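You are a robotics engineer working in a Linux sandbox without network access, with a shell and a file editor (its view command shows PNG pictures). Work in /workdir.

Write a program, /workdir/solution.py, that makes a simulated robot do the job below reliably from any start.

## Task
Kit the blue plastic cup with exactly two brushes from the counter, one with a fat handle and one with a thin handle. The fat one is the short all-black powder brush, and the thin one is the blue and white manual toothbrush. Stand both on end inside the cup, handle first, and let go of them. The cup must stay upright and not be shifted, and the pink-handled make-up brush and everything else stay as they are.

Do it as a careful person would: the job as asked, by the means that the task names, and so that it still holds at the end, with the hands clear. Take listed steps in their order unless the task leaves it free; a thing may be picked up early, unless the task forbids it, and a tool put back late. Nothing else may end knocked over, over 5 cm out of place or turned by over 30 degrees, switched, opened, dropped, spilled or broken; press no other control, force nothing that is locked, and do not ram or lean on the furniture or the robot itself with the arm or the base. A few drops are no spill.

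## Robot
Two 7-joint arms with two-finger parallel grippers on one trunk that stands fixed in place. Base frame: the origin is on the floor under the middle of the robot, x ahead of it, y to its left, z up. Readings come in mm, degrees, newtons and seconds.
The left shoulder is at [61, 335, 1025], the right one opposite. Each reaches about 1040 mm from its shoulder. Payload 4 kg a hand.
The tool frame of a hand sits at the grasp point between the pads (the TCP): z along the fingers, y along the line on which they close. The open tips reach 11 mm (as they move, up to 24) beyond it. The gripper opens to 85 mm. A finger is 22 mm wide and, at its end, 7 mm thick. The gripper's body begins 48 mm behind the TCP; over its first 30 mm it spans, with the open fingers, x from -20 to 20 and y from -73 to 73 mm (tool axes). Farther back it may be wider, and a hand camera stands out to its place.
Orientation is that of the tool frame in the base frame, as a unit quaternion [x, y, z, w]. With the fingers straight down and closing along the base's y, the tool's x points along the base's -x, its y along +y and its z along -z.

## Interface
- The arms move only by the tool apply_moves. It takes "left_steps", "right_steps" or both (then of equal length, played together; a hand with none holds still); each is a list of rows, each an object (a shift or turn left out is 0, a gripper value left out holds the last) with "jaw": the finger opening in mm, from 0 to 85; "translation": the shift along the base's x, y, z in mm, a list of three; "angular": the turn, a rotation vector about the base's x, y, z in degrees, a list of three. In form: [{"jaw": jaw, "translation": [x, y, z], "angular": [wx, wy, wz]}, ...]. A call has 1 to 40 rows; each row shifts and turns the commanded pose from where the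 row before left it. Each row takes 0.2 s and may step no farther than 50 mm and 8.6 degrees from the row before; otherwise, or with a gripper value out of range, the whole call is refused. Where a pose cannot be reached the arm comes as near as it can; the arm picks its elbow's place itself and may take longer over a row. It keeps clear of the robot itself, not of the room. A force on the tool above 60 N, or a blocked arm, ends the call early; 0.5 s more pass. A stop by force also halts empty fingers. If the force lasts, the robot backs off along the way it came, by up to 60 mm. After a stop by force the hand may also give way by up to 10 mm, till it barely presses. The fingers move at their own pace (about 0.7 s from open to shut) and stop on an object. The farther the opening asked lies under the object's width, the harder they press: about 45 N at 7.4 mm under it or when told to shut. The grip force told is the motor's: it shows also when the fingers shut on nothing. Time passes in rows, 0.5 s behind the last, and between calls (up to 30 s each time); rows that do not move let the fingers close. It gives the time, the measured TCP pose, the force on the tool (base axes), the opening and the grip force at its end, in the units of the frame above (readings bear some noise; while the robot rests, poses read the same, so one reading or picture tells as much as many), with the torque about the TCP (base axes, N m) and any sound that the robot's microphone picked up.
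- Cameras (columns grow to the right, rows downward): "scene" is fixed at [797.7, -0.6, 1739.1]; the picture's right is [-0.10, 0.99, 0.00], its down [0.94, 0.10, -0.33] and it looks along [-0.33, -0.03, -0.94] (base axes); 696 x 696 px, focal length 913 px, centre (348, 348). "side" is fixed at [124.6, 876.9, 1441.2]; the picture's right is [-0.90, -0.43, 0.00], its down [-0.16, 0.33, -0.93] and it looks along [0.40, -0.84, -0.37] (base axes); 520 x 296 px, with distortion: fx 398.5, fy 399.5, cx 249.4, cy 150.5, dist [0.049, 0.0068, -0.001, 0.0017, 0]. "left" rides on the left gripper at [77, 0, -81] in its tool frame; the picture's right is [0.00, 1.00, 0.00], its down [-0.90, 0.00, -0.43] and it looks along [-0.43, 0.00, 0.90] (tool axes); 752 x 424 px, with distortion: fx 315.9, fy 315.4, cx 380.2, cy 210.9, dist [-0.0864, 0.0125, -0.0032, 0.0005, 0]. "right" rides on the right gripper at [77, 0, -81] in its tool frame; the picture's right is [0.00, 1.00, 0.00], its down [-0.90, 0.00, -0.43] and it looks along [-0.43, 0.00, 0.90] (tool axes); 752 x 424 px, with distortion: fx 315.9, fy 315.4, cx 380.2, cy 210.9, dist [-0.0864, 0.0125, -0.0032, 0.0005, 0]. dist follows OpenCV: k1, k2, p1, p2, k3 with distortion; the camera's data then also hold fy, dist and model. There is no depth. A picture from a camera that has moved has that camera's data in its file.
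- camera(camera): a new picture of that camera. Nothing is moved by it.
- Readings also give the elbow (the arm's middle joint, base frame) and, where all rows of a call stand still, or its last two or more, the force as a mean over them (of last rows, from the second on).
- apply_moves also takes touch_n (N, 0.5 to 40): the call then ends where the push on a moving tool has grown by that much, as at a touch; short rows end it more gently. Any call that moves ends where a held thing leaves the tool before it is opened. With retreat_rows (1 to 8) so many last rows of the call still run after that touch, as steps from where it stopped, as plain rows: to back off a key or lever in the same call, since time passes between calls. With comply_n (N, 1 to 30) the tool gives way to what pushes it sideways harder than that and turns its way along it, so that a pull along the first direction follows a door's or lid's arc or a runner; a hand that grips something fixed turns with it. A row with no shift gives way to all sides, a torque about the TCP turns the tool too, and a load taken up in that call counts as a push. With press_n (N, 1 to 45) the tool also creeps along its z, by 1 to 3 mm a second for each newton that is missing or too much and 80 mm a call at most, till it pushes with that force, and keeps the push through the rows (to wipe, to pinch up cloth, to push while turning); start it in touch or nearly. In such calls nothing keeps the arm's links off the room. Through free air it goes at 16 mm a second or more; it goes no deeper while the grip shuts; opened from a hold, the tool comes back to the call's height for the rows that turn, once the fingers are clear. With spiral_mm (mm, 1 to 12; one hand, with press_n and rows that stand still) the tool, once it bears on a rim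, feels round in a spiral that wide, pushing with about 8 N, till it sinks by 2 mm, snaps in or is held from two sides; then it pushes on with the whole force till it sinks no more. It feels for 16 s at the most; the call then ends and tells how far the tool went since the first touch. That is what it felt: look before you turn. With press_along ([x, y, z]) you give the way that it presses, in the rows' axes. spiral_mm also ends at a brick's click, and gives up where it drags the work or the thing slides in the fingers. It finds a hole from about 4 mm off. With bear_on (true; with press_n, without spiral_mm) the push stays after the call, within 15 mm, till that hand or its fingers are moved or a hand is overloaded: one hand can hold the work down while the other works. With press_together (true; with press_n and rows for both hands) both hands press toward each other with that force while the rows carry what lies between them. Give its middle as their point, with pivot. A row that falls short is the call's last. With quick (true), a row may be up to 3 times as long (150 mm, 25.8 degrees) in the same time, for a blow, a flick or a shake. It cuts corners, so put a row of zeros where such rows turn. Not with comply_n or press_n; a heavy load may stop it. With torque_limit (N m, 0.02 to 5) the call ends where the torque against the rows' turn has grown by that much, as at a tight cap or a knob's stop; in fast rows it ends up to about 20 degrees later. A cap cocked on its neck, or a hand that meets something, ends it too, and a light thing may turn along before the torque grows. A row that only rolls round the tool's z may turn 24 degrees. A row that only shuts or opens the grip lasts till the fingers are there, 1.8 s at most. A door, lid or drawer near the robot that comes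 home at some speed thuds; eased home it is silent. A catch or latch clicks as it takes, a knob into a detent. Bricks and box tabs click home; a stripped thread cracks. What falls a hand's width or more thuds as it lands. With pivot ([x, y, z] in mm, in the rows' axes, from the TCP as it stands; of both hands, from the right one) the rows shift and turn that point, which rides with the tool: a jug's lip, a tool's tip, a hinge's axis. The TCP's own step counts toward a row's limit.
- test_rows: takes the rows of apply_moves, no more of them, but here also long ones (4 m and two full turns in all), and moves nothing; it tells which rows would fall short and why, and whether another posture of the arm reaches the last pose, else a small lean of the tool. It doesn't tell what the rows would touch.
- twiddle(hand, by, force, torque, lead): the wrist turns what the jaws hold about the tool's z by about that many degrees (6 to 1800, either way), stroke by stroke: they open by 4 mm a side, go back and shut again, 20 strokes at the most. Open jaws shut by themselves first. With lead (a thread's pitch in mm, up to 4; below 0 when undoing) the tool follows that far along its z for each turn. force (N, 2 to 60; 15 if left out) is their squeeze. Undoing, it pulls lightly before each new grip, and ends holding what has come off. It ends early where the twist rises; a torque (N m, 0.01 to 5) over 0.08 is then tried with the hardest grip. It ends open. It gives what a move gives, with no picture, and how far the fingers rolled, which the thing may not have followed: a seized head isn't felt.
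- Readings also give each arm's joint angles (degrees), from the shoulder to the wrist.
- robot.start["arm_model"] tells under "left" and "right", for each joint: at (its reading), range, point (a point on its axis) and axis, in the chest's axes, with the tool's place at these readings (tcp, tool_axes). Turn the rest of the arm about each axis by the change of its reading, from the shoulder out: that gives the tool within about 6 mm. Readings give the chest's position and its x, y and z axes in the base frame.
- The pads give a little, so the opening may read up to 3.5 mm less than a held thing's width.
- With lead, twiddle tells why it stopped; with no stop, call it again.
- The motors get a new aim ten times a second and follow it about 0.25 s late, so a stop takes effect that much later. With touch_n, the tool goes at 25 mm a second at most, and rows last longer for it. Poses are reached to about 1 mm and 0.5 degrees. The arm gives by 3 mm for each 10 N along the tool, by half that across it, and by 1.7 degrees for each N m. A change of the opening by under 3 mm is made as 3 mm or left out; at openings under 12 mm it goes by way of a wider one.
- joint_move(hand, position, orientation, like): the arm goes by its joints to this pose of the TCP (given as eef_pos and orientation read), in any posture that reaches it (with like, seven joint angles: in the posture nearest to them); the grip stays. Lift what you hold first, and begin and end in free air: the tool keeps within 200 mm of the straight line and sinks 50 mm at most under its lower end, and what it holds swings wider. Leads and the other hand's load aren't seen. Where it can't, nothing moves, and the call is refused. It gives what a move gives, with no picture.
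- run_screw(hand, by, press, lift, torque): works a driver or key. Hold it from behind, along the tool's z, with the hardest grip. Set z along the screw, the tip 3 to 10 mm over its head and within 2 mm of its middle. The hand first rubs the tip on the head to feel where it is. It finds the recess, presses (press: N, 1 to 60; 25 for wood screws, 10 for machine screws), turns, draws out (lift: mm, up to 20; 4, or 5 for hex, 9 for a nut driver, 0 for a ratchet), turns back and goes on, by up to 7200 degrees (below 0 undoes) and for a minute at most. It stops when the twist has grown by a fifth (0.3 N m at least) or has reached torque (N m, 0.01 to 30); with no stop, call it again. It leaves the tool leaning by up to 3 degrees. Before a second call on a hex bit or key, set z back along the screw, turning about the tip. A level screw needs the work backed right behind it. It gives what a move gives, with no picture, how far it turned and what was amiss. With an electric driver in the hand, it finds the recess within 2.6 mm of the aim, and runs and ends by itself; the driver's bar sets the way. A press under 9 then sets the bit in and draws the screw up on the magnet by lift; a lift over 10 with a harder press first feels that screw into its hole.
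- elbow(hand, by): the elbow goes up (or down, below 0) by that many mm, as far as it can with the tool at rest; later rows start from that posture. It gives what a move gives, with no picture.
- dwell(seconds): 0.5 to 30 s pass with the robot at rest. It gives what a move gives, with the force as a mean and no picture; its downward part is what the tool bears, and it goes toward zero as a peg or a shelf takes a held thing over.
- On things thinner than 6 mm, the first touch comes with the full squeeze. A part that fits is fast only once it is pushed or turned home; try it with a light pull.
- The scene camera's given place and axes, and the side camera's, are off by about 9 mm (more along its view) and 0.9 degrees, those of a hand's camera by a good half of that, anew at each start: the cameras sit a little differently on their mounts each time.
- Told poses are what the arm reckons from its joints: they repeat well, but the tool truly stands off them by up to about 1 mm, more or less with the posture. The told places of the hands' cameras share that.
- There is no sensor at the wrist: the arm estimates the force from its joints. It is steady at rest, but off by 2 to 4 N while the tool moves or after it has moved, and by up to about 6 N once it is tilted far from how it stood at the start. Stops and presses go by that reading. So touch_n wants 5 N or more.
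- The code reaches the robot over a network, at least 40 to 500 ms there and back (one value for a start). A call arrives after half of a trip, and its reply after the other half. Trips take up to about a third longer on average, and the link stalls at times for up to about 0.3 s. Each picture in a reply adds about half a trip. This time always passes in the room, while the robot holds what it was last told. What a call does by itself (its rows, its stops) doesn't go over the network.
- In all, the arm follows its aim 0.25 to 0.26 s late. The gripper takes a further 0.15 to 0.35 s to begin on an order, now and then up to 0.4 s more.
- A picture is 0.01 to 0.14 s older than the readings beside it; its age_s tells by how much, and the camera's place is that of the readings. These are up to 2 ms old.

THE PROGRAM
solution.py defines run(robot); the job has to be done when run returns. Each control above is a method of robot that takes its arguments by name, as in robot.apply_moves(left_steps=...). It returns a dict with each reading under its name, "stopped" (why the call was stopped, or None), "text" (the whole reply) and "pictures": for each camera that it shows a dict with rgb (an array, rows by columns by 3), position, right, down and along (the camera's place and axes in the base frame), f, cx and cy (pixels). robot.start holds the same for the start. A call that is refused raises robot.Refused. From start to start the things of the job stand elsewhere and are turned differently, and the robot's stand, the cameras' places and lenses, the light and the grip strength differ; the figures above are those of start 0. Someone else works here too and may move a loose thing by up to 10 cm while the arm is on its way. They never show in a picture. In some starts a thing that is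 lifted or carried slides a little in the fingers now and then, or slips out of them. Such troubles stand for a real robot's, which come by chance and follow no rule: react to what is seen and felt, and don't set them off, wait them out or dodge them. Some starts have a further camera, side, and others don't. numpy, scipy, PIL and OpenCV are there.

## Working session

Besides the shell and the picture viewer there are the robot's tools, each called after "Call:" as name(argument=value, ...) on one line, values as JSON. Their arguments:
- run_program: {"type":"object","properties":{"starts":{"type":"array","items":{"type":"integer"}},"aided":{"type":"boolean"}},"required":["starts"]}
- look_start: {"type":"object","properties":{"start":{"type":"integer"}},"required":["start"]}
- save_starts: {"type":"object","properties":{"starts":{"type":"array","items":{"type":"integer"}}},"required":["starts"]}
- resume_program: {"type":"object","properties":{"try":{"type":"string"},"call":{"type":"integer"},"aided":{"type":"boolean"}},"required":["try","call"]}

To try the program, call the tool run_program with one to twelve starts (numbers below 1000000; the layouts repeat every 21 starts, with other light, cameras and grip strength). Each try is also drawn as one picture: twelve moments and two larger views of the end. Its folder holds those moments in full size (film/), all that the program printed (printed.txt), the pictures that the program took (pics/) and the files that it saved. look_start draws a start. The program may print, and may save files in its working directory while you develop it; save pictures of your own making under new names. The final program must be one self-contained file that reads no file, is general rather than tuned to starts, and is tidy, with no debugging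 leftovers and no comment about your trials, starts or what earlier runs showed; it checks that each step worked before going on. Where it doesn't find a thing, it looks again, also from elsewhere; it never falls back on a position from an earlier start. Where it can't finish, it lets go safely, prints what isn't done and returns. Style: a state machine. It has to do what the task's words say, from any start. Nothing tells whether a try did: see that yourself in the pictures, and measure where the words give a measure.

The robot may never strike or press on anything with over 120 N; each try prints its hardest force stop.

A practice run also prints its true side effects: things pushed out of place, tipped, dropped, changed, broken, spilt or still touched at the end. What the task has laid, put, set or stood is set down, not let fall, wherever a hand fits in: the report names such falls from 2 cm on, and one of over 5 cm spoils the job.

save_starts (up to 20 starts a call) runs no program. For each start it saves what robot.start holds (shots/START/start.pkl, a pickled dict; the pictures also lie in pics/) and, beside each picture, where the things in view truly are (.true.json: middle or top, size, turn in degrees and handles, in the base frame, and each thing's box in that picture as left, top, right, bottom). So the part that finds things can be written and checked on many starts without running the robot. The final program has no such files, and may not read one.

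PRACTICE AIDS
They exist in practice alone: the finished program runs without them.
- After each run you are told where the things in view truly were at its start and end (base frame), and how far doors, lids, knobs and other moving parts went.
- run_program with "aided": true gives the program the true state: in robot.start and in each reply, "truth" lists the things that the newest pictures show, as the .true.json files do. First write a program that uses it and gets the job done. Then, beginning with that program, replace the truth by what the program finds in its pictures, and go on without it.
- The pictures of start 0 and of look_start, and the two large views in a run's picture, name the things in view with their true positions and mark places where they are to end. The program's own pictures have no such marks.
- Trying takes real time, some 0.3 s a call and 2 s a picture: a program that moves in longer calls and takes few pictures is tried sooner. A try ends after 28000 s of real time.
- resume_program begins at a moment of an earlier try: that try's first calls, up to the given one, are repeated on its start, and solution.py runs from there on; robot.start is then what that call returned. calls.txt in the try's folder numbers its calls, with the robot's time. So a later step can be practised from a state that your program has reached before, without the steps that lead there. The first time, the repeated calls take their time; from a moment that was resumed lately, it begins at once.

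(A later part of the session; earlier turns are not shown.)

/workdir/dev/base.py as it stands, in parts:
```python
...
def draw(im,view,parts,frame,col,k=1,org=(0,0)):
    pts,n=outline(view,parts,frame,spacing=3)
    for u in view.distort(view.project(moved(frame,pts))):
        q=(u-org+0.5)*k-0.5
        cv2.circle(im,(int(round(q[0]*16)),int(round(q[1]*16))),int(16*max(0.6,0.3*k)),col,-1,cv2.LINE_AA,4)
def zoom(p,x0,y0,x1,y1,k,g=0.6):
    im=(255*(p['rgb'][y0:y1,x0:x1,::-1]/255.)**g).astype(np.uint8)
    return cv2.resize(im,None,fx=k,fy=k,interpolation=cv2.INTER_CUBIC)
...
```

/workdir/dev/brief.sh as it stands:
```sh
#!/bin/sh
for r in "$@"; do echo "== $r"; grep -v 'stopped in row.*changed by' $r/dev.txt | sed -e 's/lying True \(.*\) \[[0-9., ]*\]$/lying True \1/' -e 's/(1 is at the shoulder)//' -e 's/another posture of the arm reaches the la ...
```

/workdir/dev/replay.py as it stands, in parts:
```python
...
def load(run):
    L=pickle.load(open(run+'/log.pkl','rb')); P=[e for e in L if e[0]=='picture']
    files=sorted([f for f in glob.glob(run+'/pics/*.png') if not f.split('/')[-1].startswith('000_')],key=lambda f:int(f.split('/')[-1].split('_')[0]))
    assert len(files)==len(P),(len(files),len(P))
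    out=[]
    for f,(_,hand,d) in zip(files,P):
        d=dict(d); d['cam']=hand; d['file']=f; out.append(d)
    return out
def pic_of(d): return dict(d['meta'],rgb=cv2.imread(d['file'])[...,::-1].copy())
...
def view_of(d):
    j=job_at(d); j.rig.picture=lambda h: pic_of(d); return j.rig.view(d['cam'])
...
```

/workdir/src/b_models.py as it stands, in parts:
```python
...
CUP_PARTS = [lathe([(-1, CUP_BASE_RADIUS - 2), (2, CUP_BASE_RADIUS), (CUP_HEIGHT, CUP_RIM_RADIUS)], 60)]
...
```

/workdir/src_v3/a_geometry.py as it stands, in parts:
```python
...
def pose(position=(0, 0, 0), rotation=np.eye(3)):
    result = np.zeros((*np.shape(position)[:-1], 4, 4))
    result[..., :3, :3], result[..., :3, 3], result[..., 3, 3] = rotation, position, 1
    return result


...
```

Call:
run_program(starts=[122,128,136,123,127,129,130,131,132,133,134,135], aided=true)

```text
start 122: the program ran to its end; ended at 284 s after 134 calls; force stops 0; side effects: none; picture: runs/019_start122/film.png
truly, at the start (base frame, mm): toothbrush middle [697.0, 143.0, 866.0], turned -11.0 degrees; beaker top [808.0, -144.0, 864.0], turned -99.0 degrees; powder brush middle [664.0, -70.0, 872.0], turned -91.0 degrees; makeup brush middle [675.0, 22.0, 876.0], turned 0.0 degrees
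truly, at the end (base frame, mm): toothbrush middle [790.0, -124.0, 950.0], turned -56.0 degrees; beaker top [808.0, -144.0, 864.0], turned -99.0 degrees; powder brush middle [814.0, -141.0, 926.0], turned 116.0 degrees; yellow sponge middle [900.0, -430.0, 873.0]; rinsing jug middle [997.0, -579.0, 925.0], turned -145.0 degrees; lid middle [1000.0, -420.0, 908.0], turned -90.0 degrees; clay mask jar middle [1000.0, -420.0, 885.0], turned -90.0 degrees
truly, parts that move: top vanity drawer slides from 0 (shut) to 575 (open) mm: 0 at the start, 0 to 0 on the way, 0 at the end; dryer switch slides from 0 (shut) to 16 (open) mm: -0 at the start, -0 to -0 on the way, -0 at the end; toothbrush button slides from 0 (shut) to 2 (open) mm: -0 at the start, -0 to -0 on the way, -0 at the end
Setback in TAKE: stopped in row 6 (left hand): the held thing left the tool; the commanded pose is now the measured one
The powder brush stands in the cup.
The toothbrush stands in the cup.

start 128: the program ran to its end; ended at 234 s after 126 calls; force stops 0; side effects: none; picture: runs/019_start128/film.png
truly, at the start (base frame, mm): toothbrush middle [747.0, 93.0, 866.0], turned -11.0 degrees; beaker top [758.0, 250.0, 864.0], turned 151.0 degrees; powder brush middle [714.0, -120.0, 872.0], turned -91.0 degrees; plastic cup middle [758.0, 250.0, 910.0], turned 151.0 degrees
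truly, at the end (base frame, mm): toothbrush middle [778.0, 253.0, 940.0], turned -162.0 degrees; beaker top [758.0, 250.0, 864.0], turned 151.0 degrees; powder brush middle [765.0, 242.0, 926.0], turned 59.0 degrees; yellow sponge middle [950.0, -480.0, 873.0]; plastic cup middle [758.0, 250.0, 910.0], turned 151.0 degrees; rinsing jug middle [1047.0, -629.0, 925.0], turned -145.0 degrees; lid middle [1050.0, -470.0, 908.0], turned -90.0 degrees; clay mask jar middle [1050.0, -470.0, 885.0], turned -90.0 degrees
truly, parts that move: top vanity drawer slides from 0 (shut) to 575 (open) mm: 0 at the start, 0 to 0 on the way, 0 at the end; second vanity drawer slides from 0 (shut) to 575 (open) mm: 0 at the start, 0 to 0 on the way, 0 at the end; dryer switch slides from 0 (shut) to 16 (open) mm: -0 at the start, -0 to -0 on the way, -0 at the end; third vanity drawer slides from 0 (shut) to 575 (open) mm: 0 at the start, 0 to 0 on the way, 0 at the end
Setback in CARRY: stopped in row 4 (left hand): the held thing left the tool; the commanded pose is now the measured one
The powder brush stands in the cup.
The toothbrush stands in the cup.

start 136: the program ran to its end; ended at 188 s after 100 calls; force stops 0; side effects: none; picture: runs/019_start136/film.png
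truly, at the start (base frame, mm): toothbrush middle [697.0, 93.0, 866.0], turned -11.0 degrees; beaker top [812.0, -114.0, 864.0], turned -177.0 degrees; powder brush middle [664.0, -120.0, 872.0], turned -91.0 degrees; makeup brush middle [675.0, -28.0, 876.0], turned 0.0 degrees
truly, at the end (base frame, mm): toothbrush middle [797.0, -123.0, 943.0], turned -63.0 degrees; beaker top [812.0, -114.0, 864.0], turned -177.0 degrees; powder brush middle [822.0, -112.0, 926.0], turned 122.0 degrees; yellow sponge middle [900.0, -479.0, 873.0]; rinsing jug middle [997.0, -629.0, 925.0], turned -145.0 degrees; lid middle [1000.0, -470.0, 908.0], turned -90.0 degrees; clay mask jar middle [1000.0, -470.0, 885.0], turned -90.0 degrees; hairbrush middle [916.0, -250.0, 880.0], turned -82.0 degrees
truly, parts that move: top vanity drawer slides from 0 (shut) to 575 (open) mm: 0 at the start, 0 to 0 on the way, 0 at the end; second vanity drawer slides from 0 (shut) to 575 (open) mm: 0 at the start, 0 to 0 on the way, 0 at the end; dryer switch slides from 0 (shut) to 16 (open) mm: -0 at the start, -0 to -0 on the way, -0 at the end; toothbrush button slides from 0 (shut) to 2 (open) mm: -0 at the start, -0 to -0 on the way, -0 at the end
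The powder brush stands in the cup.
The toothbrush stands in the cup.

start 123: the program ran to its end; ended at 277 s after 143 calls; force stops 0; side effects: none; picture: runs/019_start123/film.png
truly, at the start (base frame, mm): toothbrush middle [747.0, 93.0, 866.0], turned -11.0 degrees; beaker top [808.0, 151.0, 864.0], turned -96.0 degrees; powder brush middle [714.0, -120.0, 872.0], turned -91.0 degrees
truly, at the end (base frame, mm): toothbrush middle [828.0, 164.0, 941.0], turned -25.0 degrees; beaker top [808.0, 151.0, 864.0], turned -96.0 degrees; powder brush middle [811.0, 146.0, 925.0], turned 56.0 degrees; yellow sponge middle [950.0, -480.0, 873.0]; rinsing jug middle [1047.0, -629.0, 925.0], turned -145.0 degrees; lid middle [1050.0, -470.0, 908.0], turned -90.0 degrees; clay mask jar middle [1050.0, -470.0, 885.0], turned -90.0 degrees
truly, parts that move: top vanity drawer slides from 0 (shut) to 575 (open) mm: 0 at the start, 0 to 0 on the way, 0 at the end; dryer switch slides from 0 (shut) to 16 (open) mm: -0 at the start, -0 to -0 on the way, -0 at the end
The powder brush stands in the cup.
The toothbrush stands in the cup.

start 127: the program ran to its end; ended at 282 s after 151 calls; force stops 0; side effects: none; picture: runs/019_start127/film.png
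truly, at the start (base frame, mm): toothbrush middle [697.0, 143.0, 866.0], turned -11.0 degrees; beaker top [790.0, 205.0, 864.0], turned 92.0 degrees; powder brush middle [664.0, -70.0, 872.0], turned -91.0 degrees; makeup brush middle [675.0, 22.0, 876.0], turned 0.0 degrees
truly, at the end (base frame, mm): toothbrush middle [810.0, 220.0, 941.0], turned -46.0 degrees; beaker top [790.0, 205.0, 864.0], turned 92.0 degrees; powder brush middle [797.0, 198.0, 926.0], turned 60.0 degrees; yellow sponge middle [900.0, -430.0, 873.0]; rinsing jug middle [997.0, -579.0, 925.0], turned -145.0 degrees; lid middle [1000.0, -420.0, 908.0], turned -90.0 degrees; clay mask jar middle [1000.0, -420.0, 885.0], turned -90.0 degrees; plastic cup middle [790.0, 205.0, 910.0], turned 92.0 degrees
truly, parts that move: top vanity drawer slides from 0 (shut) to 575 (open) mm: 0 at the start, 0 to 0 on the way, 0 at the end; second vanity drawer slides from 0 (shut) to 575 (open) mm: 0 at the start, 0 to 0 on the way, 0 at the end; dryer switch slides from 0 (shut) to 16 (open) mm: -0 at the start, -0 to -0 on the way, -0 at the end; third vanity drawer slides from 0 (shut) to 575 (open) mm: 0 at the start, 0 to 0 on the way, 0 at the end
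The powder brush stands in the cup.
The toothbrush stands in the cup.

start 129: the program ran to its end; ended at 253 s after 138 calls; force stops 0; side effects: none; picture: runs/019_start129/film.png
truly, at the start (base frame, mm): toothbrush middle [747.0, 93.0, 866.0], turned -11.0 degrees; beaker top [681.0, 44.0, 864.0], turned -178.0 degrees; powder brush middle [714.0, -120.0, 872.0], turned -91.0 degrees; plastic cup middle [681.0, 44.0, 910.0], turned -178.0 degrees
truly, at the end (base frame, mm): toothbrush middle [669.0, 22.0, 941.0], turned 139.0 degrees; beaker top [681.0, 44.0, 864.0], turned -178.0 degrees; powder brush middle [688.0, 50.0, 926.0], turned 129.0 degrees; yellow sponge middle [950.0, -480.0, 873.0]; rinsing jug middle [1047.0, -629.0, 925.0], turned -145.0 degrees; lid middle [1050.0, -470.0, 908.0], turned -90.0 degrees; clay mask jar middle [1050.0, -470.0, 885.0], turned -90.0 degrees
truly, parts that move: top vanity drawer slides from 0 (shut) to 575 (open) mm: 0 at the start, 0 to 0 on the way, 0 at the end; second vanity drawer slides from 0 (shut) to 575 (open) mm: 0 at the start, 0 to 0 on the way, 0 at the end; dryer switch slides from 0 (shut) to 16 (open) mm: -0 at the start, -0 to -0 on the way, -0 at the end
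Setback in TAKE: stopped in row 5 (left hand): the held thing left the tool; the commanded pose is now the measured one
The powder brush stands in the cup.
The toothbrush stands in the cup.

start 130: the program ran to its end; ended at 217 s after 102 calls; force stops 0; side effects: none; picture: runs/019_start130/film.png
truly, at the start (base frame, mm): toothbrush middle [747.0, 93.0, 866.0], turned -11.0 degrees; beaker top [661.0, 63.0, 864.0], turned -67.0 degrees; powder brush middle [714.0, -120.0, 872.0], turned -91.0 degrees; plastic cup middle [661.0, 63.0, 910.0], turned -67.0 degrees
truly, at the end (base frame, mm): toothbrush middle [670.0, 45.0, 940.0], turned -73.0 degrees; beaker top [661.0, 64.0, 864.0], turned -67.0 degrees; powder brush middle [669.0, 71.0, 926.0], turned 136.0 degrees; yellow sponge middle [950.0, -480.0, 873.0]; rinsing jug middle [1047.0, -629.0, 925.0], turned -145.0 degrees; lid middle [1050.0, -470.0, 908.0], turned -90.0 degrees; clay mask jar middle [1050.0, -470.0, 885.0], turned -90.0 degrees
truly, parts that move: top vanity drawer slides from 0 (shut) to 575 (open) mm: 0 at the start, 0 to 0 on the way, 0 at the end; second vanity drawer slides from 0 (shut) to 575 (open) mm: 0 at the start, 0 to 0 on the way, 0 at the end; dryer switch slides from 0 (shut) to 16 (open) mm: -0 at the start, -0 to -0 on the way, -0 at the end
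The powder brush stands in the cup.
The toothbrush stands in the cup.

start 131: the program ran to its end; ended at 354 s after 180 calls; force stops 0; side effects: none; picture: runs/019_start131/film.png
truly, at the start (base frame, mm): toothbrush middle [747.0, 93.0, 866.0], turned -11.0 degrees; beaker top [800.0, -208.0, 864.0], turned 23.0 degrees; powder brush middle [714.0, -120.0, 872.0], turned -91.0 degrees; makeup brush middle [725.0, -28.0, 876.0], turned 0.0 degrees; plastic cup middle [800.0, -208.0, 910.0], turned 23.0 degrees
truly, at the end (base frame, mm): toothbrush middle [789.0, -224.0, 943.0], turned 21.0 degrees; beaker top [800.0, -208.0, 864.0], turned 23.0 degrees; powder brush middle [808.0, -212.0, 926.0], turned 119.0 degrees; yellow sponge middle [950.0, -480.0, 873.0]; rinsing jug middle [1047.0, -629.0, 925.0], turned -145.0 degrees; plastic cup middle [800.0, -208.0, 910.0], turned 23.0 degrees; lid middle [1050.0, -470.0, 908.0], turned -90.0 degrees; clay mask jar middle [1050.0, -470.0, 885.0], turned -90.0 degrees
truly, parts that move: top vanity drawer slides from 0 (shut) to 575 (open) mm: 0 at the start, 0 to 0 on the way, 0 at the end; toothbrush button slides from 0 (shut) to 2 (open) mm: -0 at the start, -0 to -0 on the way, -0 at the end; dryer switch slides from 0 (shut) to 16 (open) mm: -0 at the start, -0 to -0 on the way, -0 at the end
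Setback in CARRY: stopped in row 4 (left hand): the held thing left the tool; the commanded pose is now the measured one
Setback in CARRY: stopped in row 6 (left hand): the held thing left the tool; the commanded pose is now the measured one
Setback in TAKE: stopped in row 5 (left hand): the held thing left the tool; the commanded pose is now the measured one
The powder brush stands in the cup.
The toothbrush stands in the cup.

start 132: the program ran to its end; ended at 241 s after 106 calls; force stops 0; side effects: none; picture: runs/019_start132/film.png
truly, at the start (base frame, mm): toothbrush middle [747.0, 93.0, 866.0], turned -11.0 degrees; beaker top [856.0, -104.0, 864.0], turned 15.0 degrees; powder brush middle [714.0, -120.0, 872.0], turned -91.0 degrees
truly, at the end (base frame, mm): toothbrush middle [876.0, -109.0, 939.0], turned -47.0 degrees; beaker top [856.0, -104.0, 864.0], turned 15.0 degrees; powder brush middle [865.0, -94.0, 927.0], turned 115.0 degrees; yellow sponge middle [950.0, -479.0, 873.0]; rinsing jug middle [1047.0, -629.0, 925.0], turned -145.0 degrees; lid middle [1050.0, -470.0, 908.0], turned -90.0 degrees; clay mask jar middle [1050.0, -470.0, 885.0], turned -90.0 degrees
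truly, parts that move: top vanity drawer slides from 0 (shut) to 575 (open) mm: 0 at the start, 0 to 0 on the way, 0 at the end; second vanity drawer slides from 0 (shut) to 575 (open) mm: 0 at the start, 0 to 0 on the way, 0 at the end; dryer switch slides from 0 (shut) to 16 (open) mm: -0 at the start, -0 to -0 on the way, -0 at the end; toothbrush button slides from 0 (shut) to 2 (open) mm: -0 at the start, -0 to -0 on the way, -0 at the end
The powder brush stands in the cup.
The toothbrush stands in the cup.

start 133: the program ran to its end; ended at 257 s after 128 calls; force stops 0; side effects: none; picture: runs/019_start133/film.png
truly, at the start (base frame, mm): toothbrush middle [697.0, 143.0, 866.0], turned -11.0 degrees; beaker top [779.0, 145.0, 864.0], turned 146.0 degrees; powder brush middle [664.0, -70.0, 872.0], turned -91.0 degrees; makeup brush middle [675.0, 22.0, 876.0], turned 0.0 degrees
truly, at the end (base frame, mm): toothbrush middle [780.0, 121.0, 941.0], turned 161.0 degrees; beaker top [779.0, 145.0, 864.0], turned 146.0 degrees; powder brush middle [790.0, 145.0, 926.0], turned 44.0 degrees; yellow sponge middle [900.0, -429.0, 873.0]; rinsing jug middle [997.0, -579.0, 925.0], turned -145.0 degrees; lid middle [1000.0, -420.0, 908.0], turned -90.0 degrees; clay mask jar middle [1000.0, -420.0, 885.0], turned -90.0 degrees
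truly, parts that move: top vanity drawer slides from 0 (shut) to 575 (open) mm: 0 at the start, 0 to 0 on the way, 0 at the end; dryer switch slides from 0 (shut) to 16 (open) mm: -0 at the start, -0 to -0 on the way, -0 at the end
Setback in TAKE: stopped in row 6 (left hand): the held thing left the tool; the commanded pose is now the measured one
The powder brush stands in the cup.
The toothbrush stands in the cup.

start 134: the program ran to its end; ended at 216 s after 100 calls; force stops 0; side effects: none; picture: runs/019_start134/film.png
truly, at the start (base frame, mm): toothbrush middle [697.0, 93.0, 866.0], turned -11.0 degrees; beaker top [610.0, 62.0, 864.0], turned -118.0 degrees; powder brush middle [664.0, -120.0, 872.0], turned -91.0 degrees; plastic cup middle [610.0, 62.0, 910.0], turned -118.0 degrees
truly, at the end (base frame, mm): toothbrush middle [610.0, 41.0, 940.0], turned -113.0 degrees; beaker top [610.0, 62.0, 864.0], turned -118.0 degrees; powder brush middle [617.0, 68.0, 926.0], turned 138.0 degrees; yellow sponge middle [900.0, -479.0, 873.0]; rinsing jug middle [997.0, -629.0, 925.0], turned -145.0 degrees; lid middle [1000.0, -470.0, 908.0], turned -90.0 degrees; clay mask jar middle [1000.0, -470.0, 885.0], turned -90.0 degrees; hairbrush middle [916.0, -250.0, 880.0], turned -82.0 degrees
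truly, parts that move: top vanity drawer slides from 0 (shut) to 575 (open) mm: 0 at the start, 0 to 0 on the way, 0 at the end; second vanity drawer slides from 0 (shut) to 575 (open) mm: 0 at the start, 0 to 0 on the way, 0 at the end; dryer switch slides from 0 (shut) to 16 (open) mm: -0 at the start, -0 to -0 on the way, -0 at the end
The powder brush stands in the cup.
The toothbrush stands in the cup.

start 135: the program ran to its end; ended at 218 s after 116 calls; force stops 0; side effects: none; picture: runs/019_start135/film.png
truly, at the start (base frame, mm): toothbrush middle [697.0, 93.0, 866.0], turned -11.0 degrees; beaker top [630.0, 56.0, 864.0], turned -83.0 degrees; powder brush middle [664.0, -120.0, 872.0], turned -91.0 degrees; plastic cup middle [630.0, 56.0, 910.0], turned -83.0 degrees; makeup brush middle [675.0, -28.0, 876.0], turned 0.0 degrees
truly, at the end (base frame, mm): toothbrush middle [639.0, 38.0, 940.0], turned -84.0 degrees; beaker top [630.0, 56.0, 864.0], turned -82.0 degrees; powder brush middle [640.0, 64.0, 927.0], turned 139.0 degrees; yellow sponge middle [900.0, -480.0, 873.0]; rinsing jug middle [997.0, -629.0, 925.0], turned -145.0 degrees; lid middle [1000.0, -470.0, 908.0], turned -90.0 degrees; clay mask jar middle [1000.0, -470.0, 885.0], turned -90.0 degrees; hairbrush middle [916.0, -250.0, 880.0], turned -82.0 degrees
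truly, parts that move: top vanity drawer slides from 0 (shut) to 575 (open) mm: 0 at the start, 0 to 0 on the way, 0 at the end; second vanity drawer slides from 0 (shut) to 575 (open) mm: 0 at the start, 0 to 0 on the way, 0 at the end; dryer switch slides from 0 (shut) to 16 (open) mm: -0 at the start, -0 to -0 on the way, -0 at the end
The powder brush stands in the cup.
The toothbrush stands in the cup.
```

View /workdir/runs/019_start122/film.png

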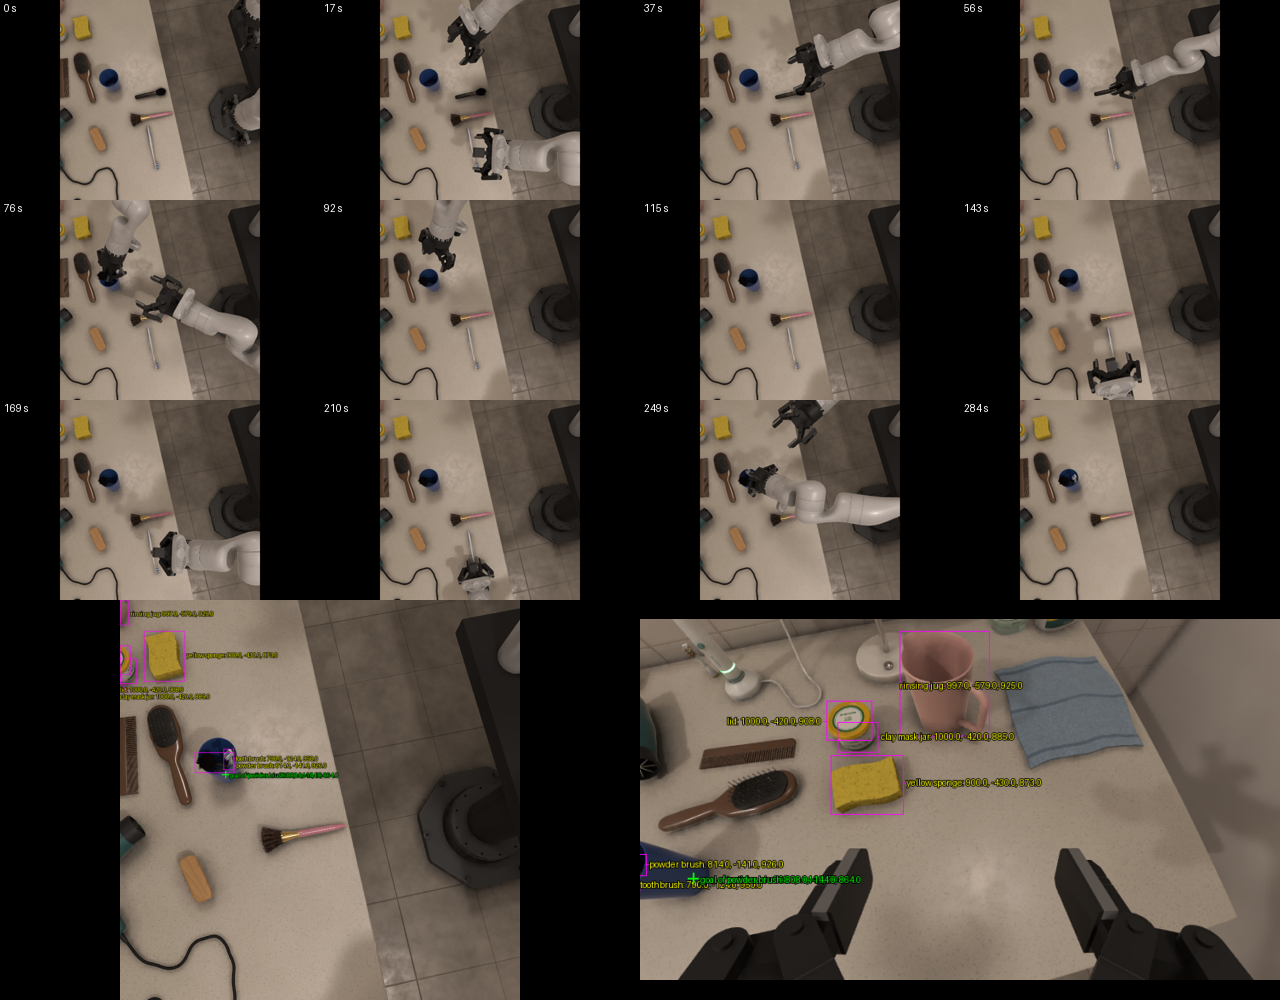

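```bash
cd /workdir; dev/brief.sh runs/019_start131 runs/019_start123 | grep -v '^ cup None' | cut -c1-170; grep -c joint_move runs/019_*/dev.txt; tail -qn1 runs/019_*/dev.txt
```

```text
== runs/019_start131
SURVEY None t=0.0 pic#0
 lying True [ 710.2 -121.2 872.3] -179.7 err [-3.8 -1.2 0.3] tilt 86.4 true 86
PLAN powder brush t=21.3 pic#6
 ('right', False, 87, 40, 0) room 36.1
APPROACH powder brush t=34.0 pic#6
 lying True [ 711.1 -121.4 872.7] -180.0 err [-2.9 -1.4 0.7] tilt 86.4 true 86
 lying True [ 712. -121.4 872.7] -179.9 err [-2. -1.4 0.7] tilt 86.4 true 86
TAKE powder brush t=42.3 pic#8
 touch_down 860.2539743943764 [ 0.1 -0.4 5.4] counter 860.7
 lies_at True [0.1 0.2 0.2] 0.83 n124 s103
 gap 18.0 tcp [ 692. -121.9 940. ] F [-2.7, -2.0, 0.6] off 
CARRY powder brush t=54.5 pic#9
 way 4.1 az 28 [-8.9 -2.1 3. 12.3 1.4 14.4] q [-22.1, 52.9, -69.6, 60.6, 53.5, 54.8, 173.9]
AIM powder brush t=67.6 pic#9
 held 4.3 [-0.2 1.2 0.2 -1.3 0.9 0.1 0. 0.1] 0.67 n74 s49 / [-0.2 3.1 0.2 -2. -0.3 0.1 -0.8 0. ] 0.88 n100 s88 err [ 0.2 -1. 0.8] tilt 1.2 true 2
 way 4.7 az 28 [-8.9 -2.1 3. 12.3 1.4 14.4] q [-24.6, 52.5, -70.1, 64.8, 54.6, 49.8, 173.2]
LOWER powder brush t=70.4 pic#11
 held 0.8 [ 0.1 0.2 -0.1 0.1 0.1 -0.5 -0.1 -0.1] 0.93 n63 s58 / [ 0.2 0.3 -0.2 0.9 0.1 -0.4 -0.2 -0.1] 0.96 n65 s62 err [ 0.5 -0.9 1.3] tilt 6.5 true 6
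 gap 18.0 tcp [ 797.7 -210.8 953.3] F [-1.6, 0.0, 2.3] off [ 0.2 -0. -0.2]
RELEASE powder brush t=77.8 pic#13
VERIFY powder brush t=83.4 pic#13
 standing powder brush True [-5. -7.4 19. 8.7 0.8 9.1] 0.71 n86 s61 / [ 6.9 -1.8 19.1 8.7 -0.4 -10.2] 0.66 n75 s49 err [ 2.8 -0.7 0.4] tilt 16.9 true 19
SURVEY powder brush t=97.5 pic#16
 lying True [749.4 92.2 867. ] 90.0 err [ 2.4 -0.8 1. ] tilt 90.0 true 89
PLAN toothbrush t=105.7 pic#18
 ('left', False, 128, 48, 0) room 92.6
APPROACH toothbrush t=119.3 pic#18
 lying True [750.2 92. 867. ] 90.1 err [ 3.2 -1. 1. ] tilt 90.0 true 89
 lying True [750.1 92.3 867. ] 90.1 err [ 3.1 -0.7 1. ] tilt 90.0 true 89
TAKE toothbrush t=130.6 pic#20
 touch_down 860.0122197310816 [0.2 0.3 6.6] counter 860.5
 lies_at True [-0.2 -0.4 -0. ] 0.66 n163 s107
 gap 6.0 tcp [749.9 136.2 940.9] F [0.7, 0.5, 0.4] off 
CARRY toothbrush t=143.3 pic#21
 stopped: stopped in row 4 (left hand): the held thing left the tool; the commanded pose is now the measured one t 146.6
 way 4.7 az 28 [-8.9 -2.1 3. 12.3 1.4 14.4] q [-6.3, 64.6, -33.8, 20.0, -11.6, 93.0, 80.4]
RECOVER toothbrush t=146.6 pic#21
SURVEY toothbrush t=147.8 pic#21
 lying True [763.7 114.5 866.8] 91.0 err [-1.3 0.5 -1.2] tilt 90.0 true 88
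PLAN toothbrush t=157.0 pic#23
 ('left', False, 128, 48, 0) room 87.9
APPROACH toothbrush t=168.9 pic#23
 lying True [764. 114.5 866.8] 91.1 err [-1. 0.5 -1.2] tilt 90.0 true 88
 lying True [764.7 114.9 866.7] 91.2 err [-0.3 0.9 -1.3] tilt 90.0 true 88
TAKE toothbrush t=180.6 pic#25
 touch_down 859.750823411212 [-0.1 -0.5 6.2] counter 860.3
 lies_at True [-0. 0.1 -0.2] 0.59 n149 s88
 gap 6.0 tcp [763.7 160.2 940.6] F [-0.4, -0.5, -1.6] off 
CARRY toothbrush t=193.9 pic#26
 stopped: stopped in row 6 (left hand): the held thing left the tool; the commanded pose is now the measured one t 197.4
 way 4.7 az 28 [-8.9 -2.1 3. 12.3 1.4 14.4] q [-8.3, 60.3, -32.7, 20.8, -13.5, 95.6, 79.0]
RECOVER toothbrush t=197.4 pic#26
SURVEY toothbrush t=198.5 pic#26
 lying True [744.7 177.6 866.6] 95.4 err [-1.3 3.6 -1.4] tilt 90.0 true 88
PLAN toothbrush t=207.7 pic#28
 ('left', False, 128, 48, 0) room 120.8
APPROACH toothbrush t=218.8 pic#28
 lying True [745.3 177.4 866.6] 95.3 err [-0.7 3.4 -1.4] tilt 90.0 true 88
 lying True [746.1 174.6 866.6] 95.3 err [ 0.1 0.6 -1.4] tilt 90.0 true 88
TAKE toothbrush t=229.4 pic#30
 touch_down 859.8886335693816 [ 0.5 -0.3 6.2] counter 860.1
 lies_at True [-0.1 0.3 -0.1] 0.55 n139 s77
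 stopped: stopped in row 5 (left hand): the held thing left the tool; the commanded pose is now the measured one t 241.7
 gap 0.0 tcp [741.2 218.7 940.5] F [0.9, 1.2, -0.6] off 
RECOVER toothbrush t=241.7 pic#31
SURVEY toothbrush t=242.8 pic#31
 lying True [743.1 178.5 866.6] 95.3 err [-0.9 0.5 -1.4] tilt 90.0 true 88
PLAN toothbrush t=252.4 pic#33
 ('left', False, 128, 48, 0) room 127.7
APPROACH toothbrush t=263.5 pic#33
 lying True [743.5 179.4 866.5] 95.1 err [-0.5 1.4 -1.5] tilt 90.0 true 88
 lying True [743.7 178.5 866.5] 95.1 err [-0.3 0.5 -1.5] tilt 90.0 true 88
TAKE toothbrush t=274.3 pic#35
 touch_down 859.7282812441863 [0.1 0.5 6.5] counter 860.0
 lies_at True [ 0.3 0.3 -0.2] 0.56 n141 s79
 gap 6.0 tcp [739.8 222.6 941.3] F [1.1, 0.6, -2.3] off 
CARRY toothbrush t=287.4 pic#36
 way 2.4 az -54 [-15.1 0.5 2.2 -1.5 -2.6 1.4] q [31.5, 51.5, 6.5, 30.1, -28.3, 52.5, -146.3]
AIM toothbrush t=300.4 pic#36
 held 7.1 [-0.1 -1.8 0.2 0.1 -0.8 -0.5 0.8 -0.4] 0.57 n166 s95 / [-0. -2.6 0.3 0. -1.1 -0.5 1.1 -0.7] 0.61 n175 s107 err [ 0.9 -4.1 0.4] tilt 6.2 true 174
 standing powder brush True [-5. -7.1 19.2 7.9 0.3 -2.4] 0.63 n34 s21 / [ 6.9 -0.2 20.4 8.4 -0.1 -4.9] 0.65 n37 s24 err [ 2.5 -0.5 -0.7] tilt 16.5 true 19
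 way 2.4 az -54 [-15. 0.8 2. -2.1 -1.3 3. ] q [29.9, 51.9, 5.7, 28.7, -29.2, 55.1, -146.5]
AIM toothbrush t=308.4 pic#38
 held 0.7 [-0. 0.1 0. 0.1 -0.2 0.1 0.1 -0.2] 0.60 n171 s103 / [-0.1 0.3 0.3 -8.6 -0.3 -0. 0.2 -0.6] 0.63 n180 s114 err [ 1.8 -5.2 -8.1] tilt 4.7 true 175
 standing powder brush True [-4.5 -6.9 18.8 8.2 0.4 5.7] 0.73 n46 s34 / [-0.3 -7.3 18.4 8.2 0. -3.8] 0.72 n42 s30 err [ 2.6 -0.2 -0.5] tilt 16.2 true 19
 way 2.5 az -54 [-15. 0.8 2. -2.1 -1.3 3. ] q [29.8, 51.1, 5.6, 29.3, -29.4, 54.5, -146.9]
LOWER toothbrush t=316.1 pic#40
 held 1.7 [ 0.3 0.4 -0.3 0.3 0.2 -0.2 -0.4 -0.1] 0.66 n123 s81 / [ 0.4 0.3 -0.3 9.1 0.5 -0.1 -0.5 -0.3] 0.64 n136 s87 err [ 1.2 -4.7 -7.3] tilt 3.2 true 176
 gap 6.0 tcp [ 773.6 -176.8 1005.5] F [0.4, 2.0, -1.4] off [ 0.2 -0.4 -0. ]
RELEASE toothbrush t=327.9 pic#42
VERIFY toothbrush t=333.2 pic#42
 standing powder brush True [-3.6 -8.8 19.7 2.8 0.9 -8.9] 0.60 n65 s39 / [ 0.3 -13.9 -3.9 -5.1 0.1 -4.9] 0.29 n27 s8 err [2.6 1.7 0.5] tilt 15.3 true 19
 standing toothbrush True [-10.1 14. -8.4 -30.6 0.3 -7.9] 0.77 n123 s95 / [-11.7 15.7 -8.7 -30. 0.5 -8.3] 0.74 n121 s90 err [ 1.4 -7.5 -0.5] tilt 25.0 true 153
SURVEY toothbrush t=344.1 pic#45
FINISH toothbrush t=344.1 pic#45
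real 585 cpu 88
== runs/019_start123
SURVEY None t=0.0 pic#0
 lying True [ 712.3 -120.2 872.8] -179.8 err [-1.7 -0.2 0.8] tilt 86.4 true 86
PLAN powder brush t=20.6 pic#6
 ('left', False, 87, 40, 0) room 34.4
APPROACH powder brush t=33.7 pic#6
 lying True [ 712.2 -119.7 872.8] -179.8 err [-1.8 0.3 0.8] tilt 86.4 true 86
 lying True [ 711.2 -120.1 872.8] -179.8 err [-2.8 -0.1 0.8] tilt 86.4 true 86
TAKE powder brush t=42.1 pic#8
 touch_down 859.5086911206907 [0.6 0. 4.3] counter 860.8
 lies_at True [0.6 0.2 0.6] 0.81 n125 s101
 gap 18.3 tcp [ 690.9 -120.1 940.3] F [2.9, -0.2, -2.8] off 
CARRY powder brush t=54.0 pic#9
 test_rows: left hand would fall short: row 18, 26, 27 (row 18: joint 7 at its end ; short by 0.0 mm and 7.0 degrees; other posture)
 way 4.1 az -32 [-8.9 -2.1 3. 12.3 1.4 14.4] q [19.0, 43.3, 29.1, 54.9, -47.0, 57.0, -135.3]
AIM powder brush t=66.2 pic#9
 held 1.3 [ 0.2 -0.3 -0.1 0.5 -0.7 -0.3 0.3 -0. ] 0.84 n88 s74 / [ 0.3 0. -0.2 2.2 -0.3 -0.2 1.2 -0.1] 0.87 n93 s81 err [-0.4 -0.1 2.3] tilt 3.0 true 3
 way 4.8 az -32 [-8.9 -2.1 3. 12.3 1.4 14.4] q [18.9, 43.4, 29.1, 54.5, -46.5, 57.7, -134.7]
LOWER powder brush t=68.7 pic#11
 held 0.5 [ 0.1 -0.2 -0.1 0. -0.1 -0.2 0.1 -0. ] 0.97 n67 s65 / [ 0.1 -0.7 -0. 2.2 0.2 -0.3 0.8 -0. ] 0.99 n68 s67 err [ 0.4 -1.3 3. ] tilt 6.4 true 7
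 gap 18.3 tcp [804.7 153.1 952.1] F [2.1, 0.3, -0.9] off [0.1 0.6 0.3]
RELEASE powder brush t=75.9 pic#13
VERIFY powder brush t=81.0 pic#13
 standing powder brush True [-8. 0.7 19.2 -9.2 1.3 -4.9] 0.62 n78 s49 / [-0.7 -1.7 19.5 -9.2 -0. 0.2] 0.74 n90 s67 err [ 1.5 -1.9 0.4] tilt 17.0 true 18
SURVEY powder brush t=94.0 pic#16
 lying True [751. 92.2 866.6] 90.2 err [ 4. -0.8 0.6] tilt 90.0 true 89
PLAN toothbrush t=101.8 pic#18
 ('right', True, 95, 56, -10) room 20.9
APPROACH toothbrush t=113.8 pic#18
 lying True [751.5 92.3 866.6] 90.2 err [ 4.5 -0.7 0.6] tilt 90.0 true 89
 lying True [750.7 92. 866.6] 90.3 err [ 3.7 -1. 0.6] tilt 90.0 true 89
TAKE toothbrush t=125.0 pic#20
 touch_down 859.6881850381952 [-1.1 -0.6 5.4] counter 860.1
 lies_at True [ 0.2 0.2 -0.2] 0.72 n156 s112
 gap 9.0 tcp [743.4 86.5 942.9] F [0.7, -2.1, -0.3] off 
LAY_DOWN toothbrush t=138.2 pic#21
 touch_down 861.6524025657742 [-0.1 -0.1 8.9] counter 859.7
SURVEY toothbrush t=152.4 pic#21
 lying True [704.7 108.2 866.1] 91.0 err [ 4.7 -0.8 0.1] tilt 90.0 true 89
PLAN toothbrush t=162.0 pic#23
 ('left', False, 128, 48, 0) room 20.3
APPROACH toothbrush t=174.9 pic#23
 lying True [704.5 107.6 866.2] 90.8 err [ 4.5 -1.4 0.2] tilt 90.0 true 89
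 cup 38.3 [842.5 166.4 859.7] share 0.60 n 41 err [34.5 15.4 -0.3]
 lying True [704.3 108.1 866.2] 90.8 err [ 4.3 -0.9 0.2] tilt 90.0 true 89
TAKE toothbrush t=185.9 pic#25
 touch_down 859.4628395454472 [ 0.3 -0.4 6.4] counter 859.7
 lies_at True [-0.2 0. 0.1] 0.73 n176 s129
 gap 5.9 tcp [703.1 152.3 941.3] F [1.1, 0.7, -1.8] off 
CARRY toothbrush t=199.7 pic#26
 way 2.6 az 6 [ 5. 14.9 2. 3.1 1.1 1.9] q [11.5, 39.2, -11.5, 51.2, 31.3, 49.3, 144.2]
AIM toothbrush t=211.6 pic#26
 cup 36.7 [809.8 149.7 859.6] share 0.93 n 51 err [ 1.8 -1.3 -0.4]
 way 2.6 az 6 [ 5. 14.9 2. 3.1 1.1 1.9] q [11.5, 39.2, -11.5, 51.2, 31.3, 49.3, 144.2]
CARRY toothbrush t=211.6 pic#28
 way 2.9 az 4 [ 2.9 15.5 3.4 5.4 0.7 2.3] q [12.2, 36.5, -12.4, 55.3, 31.2, 49.3, 144.0]
AIM toothbrush t=224.4 pic#28
 held 1.5 [-0.1 0.6 0.2 0.9 -1. -0.4 0.5 -0.6] 0.79 n197 s156 / [-0.2 1.1 0.2 1.4 -1.1 -0.4 1.1 -0.1] 0.83 n205 s169 err [ 0.1 -4. -0.1] tilt 4.0 true 176
 standing powder brush True [-7.8 0.9 18.2 -7.2 0.2 -5.9] 0.64 n27 s17 / [ 6.6 20.5 18.6 -6.1 0.8 -0.2] 0.68 n26 s18 err [ 2.7 -0.6 -0.6] tilt 15.9 true 18
 way 3.2 az 4 [ 4.3 15.5 3.1 3.8 1.2 3.6] q [13.4, 32.8, -9.7, 64.4, 34.4, 41.2, 137.9]
AIM toothbrush t=232.0 pic#30
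 held 0.5 [-0. -0.1 0.1 0.1 -0.1 0.2 0. -0.2] 0.80 n199 s160 / [-0.1 0. 0.1 -0.6 -0. 0.2 0.1 -0. ] 0.85 n212 s181 err [ 0.2 -4. 0.1] tilt 1.3 true 179
 standing powder brush True [-7.1 0.8 17. -8.2 0.8 -7.8] 0.82 n32 s26 / [-6.4 6.7 17.8 -7.7 0.9 -3.2] 0.78 n31 s24 err [ 2.2 -1.3 0.1] tilt 15.1 true 18
 way 3.2 az 4 [ 4.3 15.5 3.1 3.8 1.2 3.6] q [13.5, 32.5, -9.4, 65.1, 34.9, 40.5, 137.4]
LOWER toothbrush t=239.1 pic#32
 held 0.8 [-0. -0.3 0.1 0.8 -0.4 -0.1 -0.1 -0.3] 0.67 n146 s97 / [-0. -0.1 0.1 1.3 -0.3 -0.1 0.2 -0.2] 0.68 n149 s101 err [ 1.2 -3.9 -0.3] tilt 2.2 true 178
 gap 5.9 tcp [799.4 168.4 998.4] F [1.3, -1.1, -0.8] off [-0.2 0.1 0.5]
RELEASE toothbrush t=250.7 pic#34
VERIFY toothbrush t=255.8 pic#34
 standing powder brush True [-7.6 2.1 17.9 -5.8 0.4 0.6] 0.68 n66 s45 / [-7.4 1.9 18. -5.7 0.5 -3.1] 0.68 n67 s46 err [5.8 1.7 0.6] tilt 15.6 true 22
 standing toothbrush True [ 4.2 10.5 29.3 9.8 -1. -14.5] 0.60 n81 s49 / [ -4.8 13. 26.7 10.5 0.9 -14.9] 0.55 n93 s51 err [ 5.8 -3.4 5.3] tilt 14.5 true 152
SURVEY toothbrush t=268.0 pic#37
FINISH toothbrush t=268.0 pic#37
real 496 cpu 68
runs/019_start122/dev.txt:1
runs/019_start123/dev.txt:0
runs/019_start127/dev.txt:1
runs/019_start128/dev.txt:0
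runs/019_start129/dev.txt:1
runs/019_start130/dev.txt:1
runs/019_start131/dev.txt:0
runs/019_start132/dev.txt:1
runs/019_start133/dev.txt:0
runs/019_start134/dev.txt:0
runs/019_start135/dev.txt:0
runs/019_start136/dev.txt:0
real 502 cpu 67
real 496 cpu 68
real 493 cpu 70
real 447 cpu 62
real 472 cpu 66
real 383 cpu 48
real 585 cpu 88
real 411 cpu 46
real 456 cpu 68
real 388 cpu 48
real 394 cpu 53
real 341 cpu 48
```

```bash
cd /workdir && cat > dev/t26.py <<'E'
import re,glob,numpy as np
rows=[]
for f in sorted(glob.glob('runs/01[1249]*/dev.txt')+glob.glob('runs/02*/dev.txt')):
    st=''
    for l in open(f):
        if not l.startswith(' '): st=' '.join(l.split()[:1]+l.split()[-1:])
        m=re.match(r'\s+cup (\S+) \[.*?\] share (\S+) n (\d+) err \[(.*)\]',l)
        if m:
            e=np.array(m[4].split(),float); rows.append((np.hypot(*e[:2]),float(m[1]),float(m[2]),int(m[3]),f[5:-8],st))
rows.sort(reverse=True)
print(len(rows))
for r in rows[:25]: print('%.1f shift %.1f share %.2f n %d %s %s'%r)
E=np.array([r[:4] for r in rows])
for lo,hi in((30,45),(45,60),(60,90),(90,140),(140,999)):
    s=E[(E[:,3]>lo)&(E[:,3]<=hi)]; print(lo,hi,len(s),np.percentile(s[:,0],[50,90,100]).round(1),np.percentile(s[:,2],[0,10,50]).round(2))
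E
python3 dev/t26.py
python3 - <<'E'
exec(open('/workdir/dev/replay.py').read())
D=load('runs/019_start123'); o=[]
for i in(24,):
    d=D[i]; v=view_of(d); im=zoom(pic_of(d),0,0,752,424,2,0.6)
    draw(im,v,CUP_PARTS,pose(d['cup']),(0,255,0),2); draw(im,v,CUP_PARTS,pose(D[i+1]['cup']),(0,0,255),2); o.append(im)
cv2.imwrite('view/m.png',np.vstack(o))
E
```

```text
599
37.8 shift 38.3 share 0.60 n 41 019_start123 APPROACH pic#23
3.8 shift 1.6 share 1.00 n 62 012_start111 APPROACH pic#24
3.6 shift 1.7 share 1.00 n 77 011_start2 APPROACH pic#6
3.6 shift 0.9 share 1.00 n 89 012_start111 APPROACH pic#6
3.6 shift 3.0 share 0.95 n 169 012_start114 APPROACH pic#18
3.5 shift 2.4 share 0.76 n 148 011_start18 LOWER pic#11
3.5 shift 1.3 share 0.97 n 87 011_start0 APPROACH pic#24
3.5 shift 3.9 share 0.80 n 106 011_start2 LOWER pic#27
3.4 shift 0.9 share 0.86 n 49 011_start0 APPROACH pic#24
3.4 shift 1.7 share 0.96 n 75 014_start144 APPROACH pic#6
3.3 shift 1.7 share 0.98 n 82 011_start10 APPROACH pic#6
3.3 shift 3.3 share 0.70 n 124 011_start34 LOWER pic#22
3.3 shift 2.1 share 0.79 n 86 011_start34 APPROACH pic#6
3.2 shift 4.0 share 0.99 n 66 012_start111 APPROACH pic#6
3.1 shift 1.7 share 0.89 n 118 011_start10 SURVEY pic#19
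3.1 shift 1.6 share 1.00 n 41 012_start110 APPROACH pic#22
3.1 shift 1.2 share 0.97 n 101 014_start124 APPROACH pic#6
3.0 shift 4.3 share 0.89 n 176 019_start134 APPROACH pic#18
3.0 shift 1.9 share 0.82 n 162 012_start117 LOWER pic#13
3.0 shift 2.0 share 0.79 n 154 019_start131 LOWER pic#11
2.9 shift 1.7 share 0.86 n 71 014_start136 APPROACH pic#6
2.9 shift 1.6 share 0.79 n 143 019_start122 LOWER pic#11
2.8 shift 1.3 share 0.67 n 43 012_start113 APPROACH pic#18
2.8 shift 2.5 share 0.75 n 138 014_start126 LOWER pic#13
2.8 shift 3.3 share 0.54 n 96 012_start109 APPROACH pic#18
30 45 39 [ 1.5  2.6 37.8] [0.6  0.74 0.97]
45 60 51 [1.4 2.1 3.4] [0.7  0.8  0.93]
60 90 119 [1.4 2.6 3.8] [0.52 0.75 0.95]
90 140 236 [1.3 2.1 3.5] [0.54 0.72 0.86]
140 999 154 [1.1 2.5 3.6] [0.61 0.74 0.86]
```

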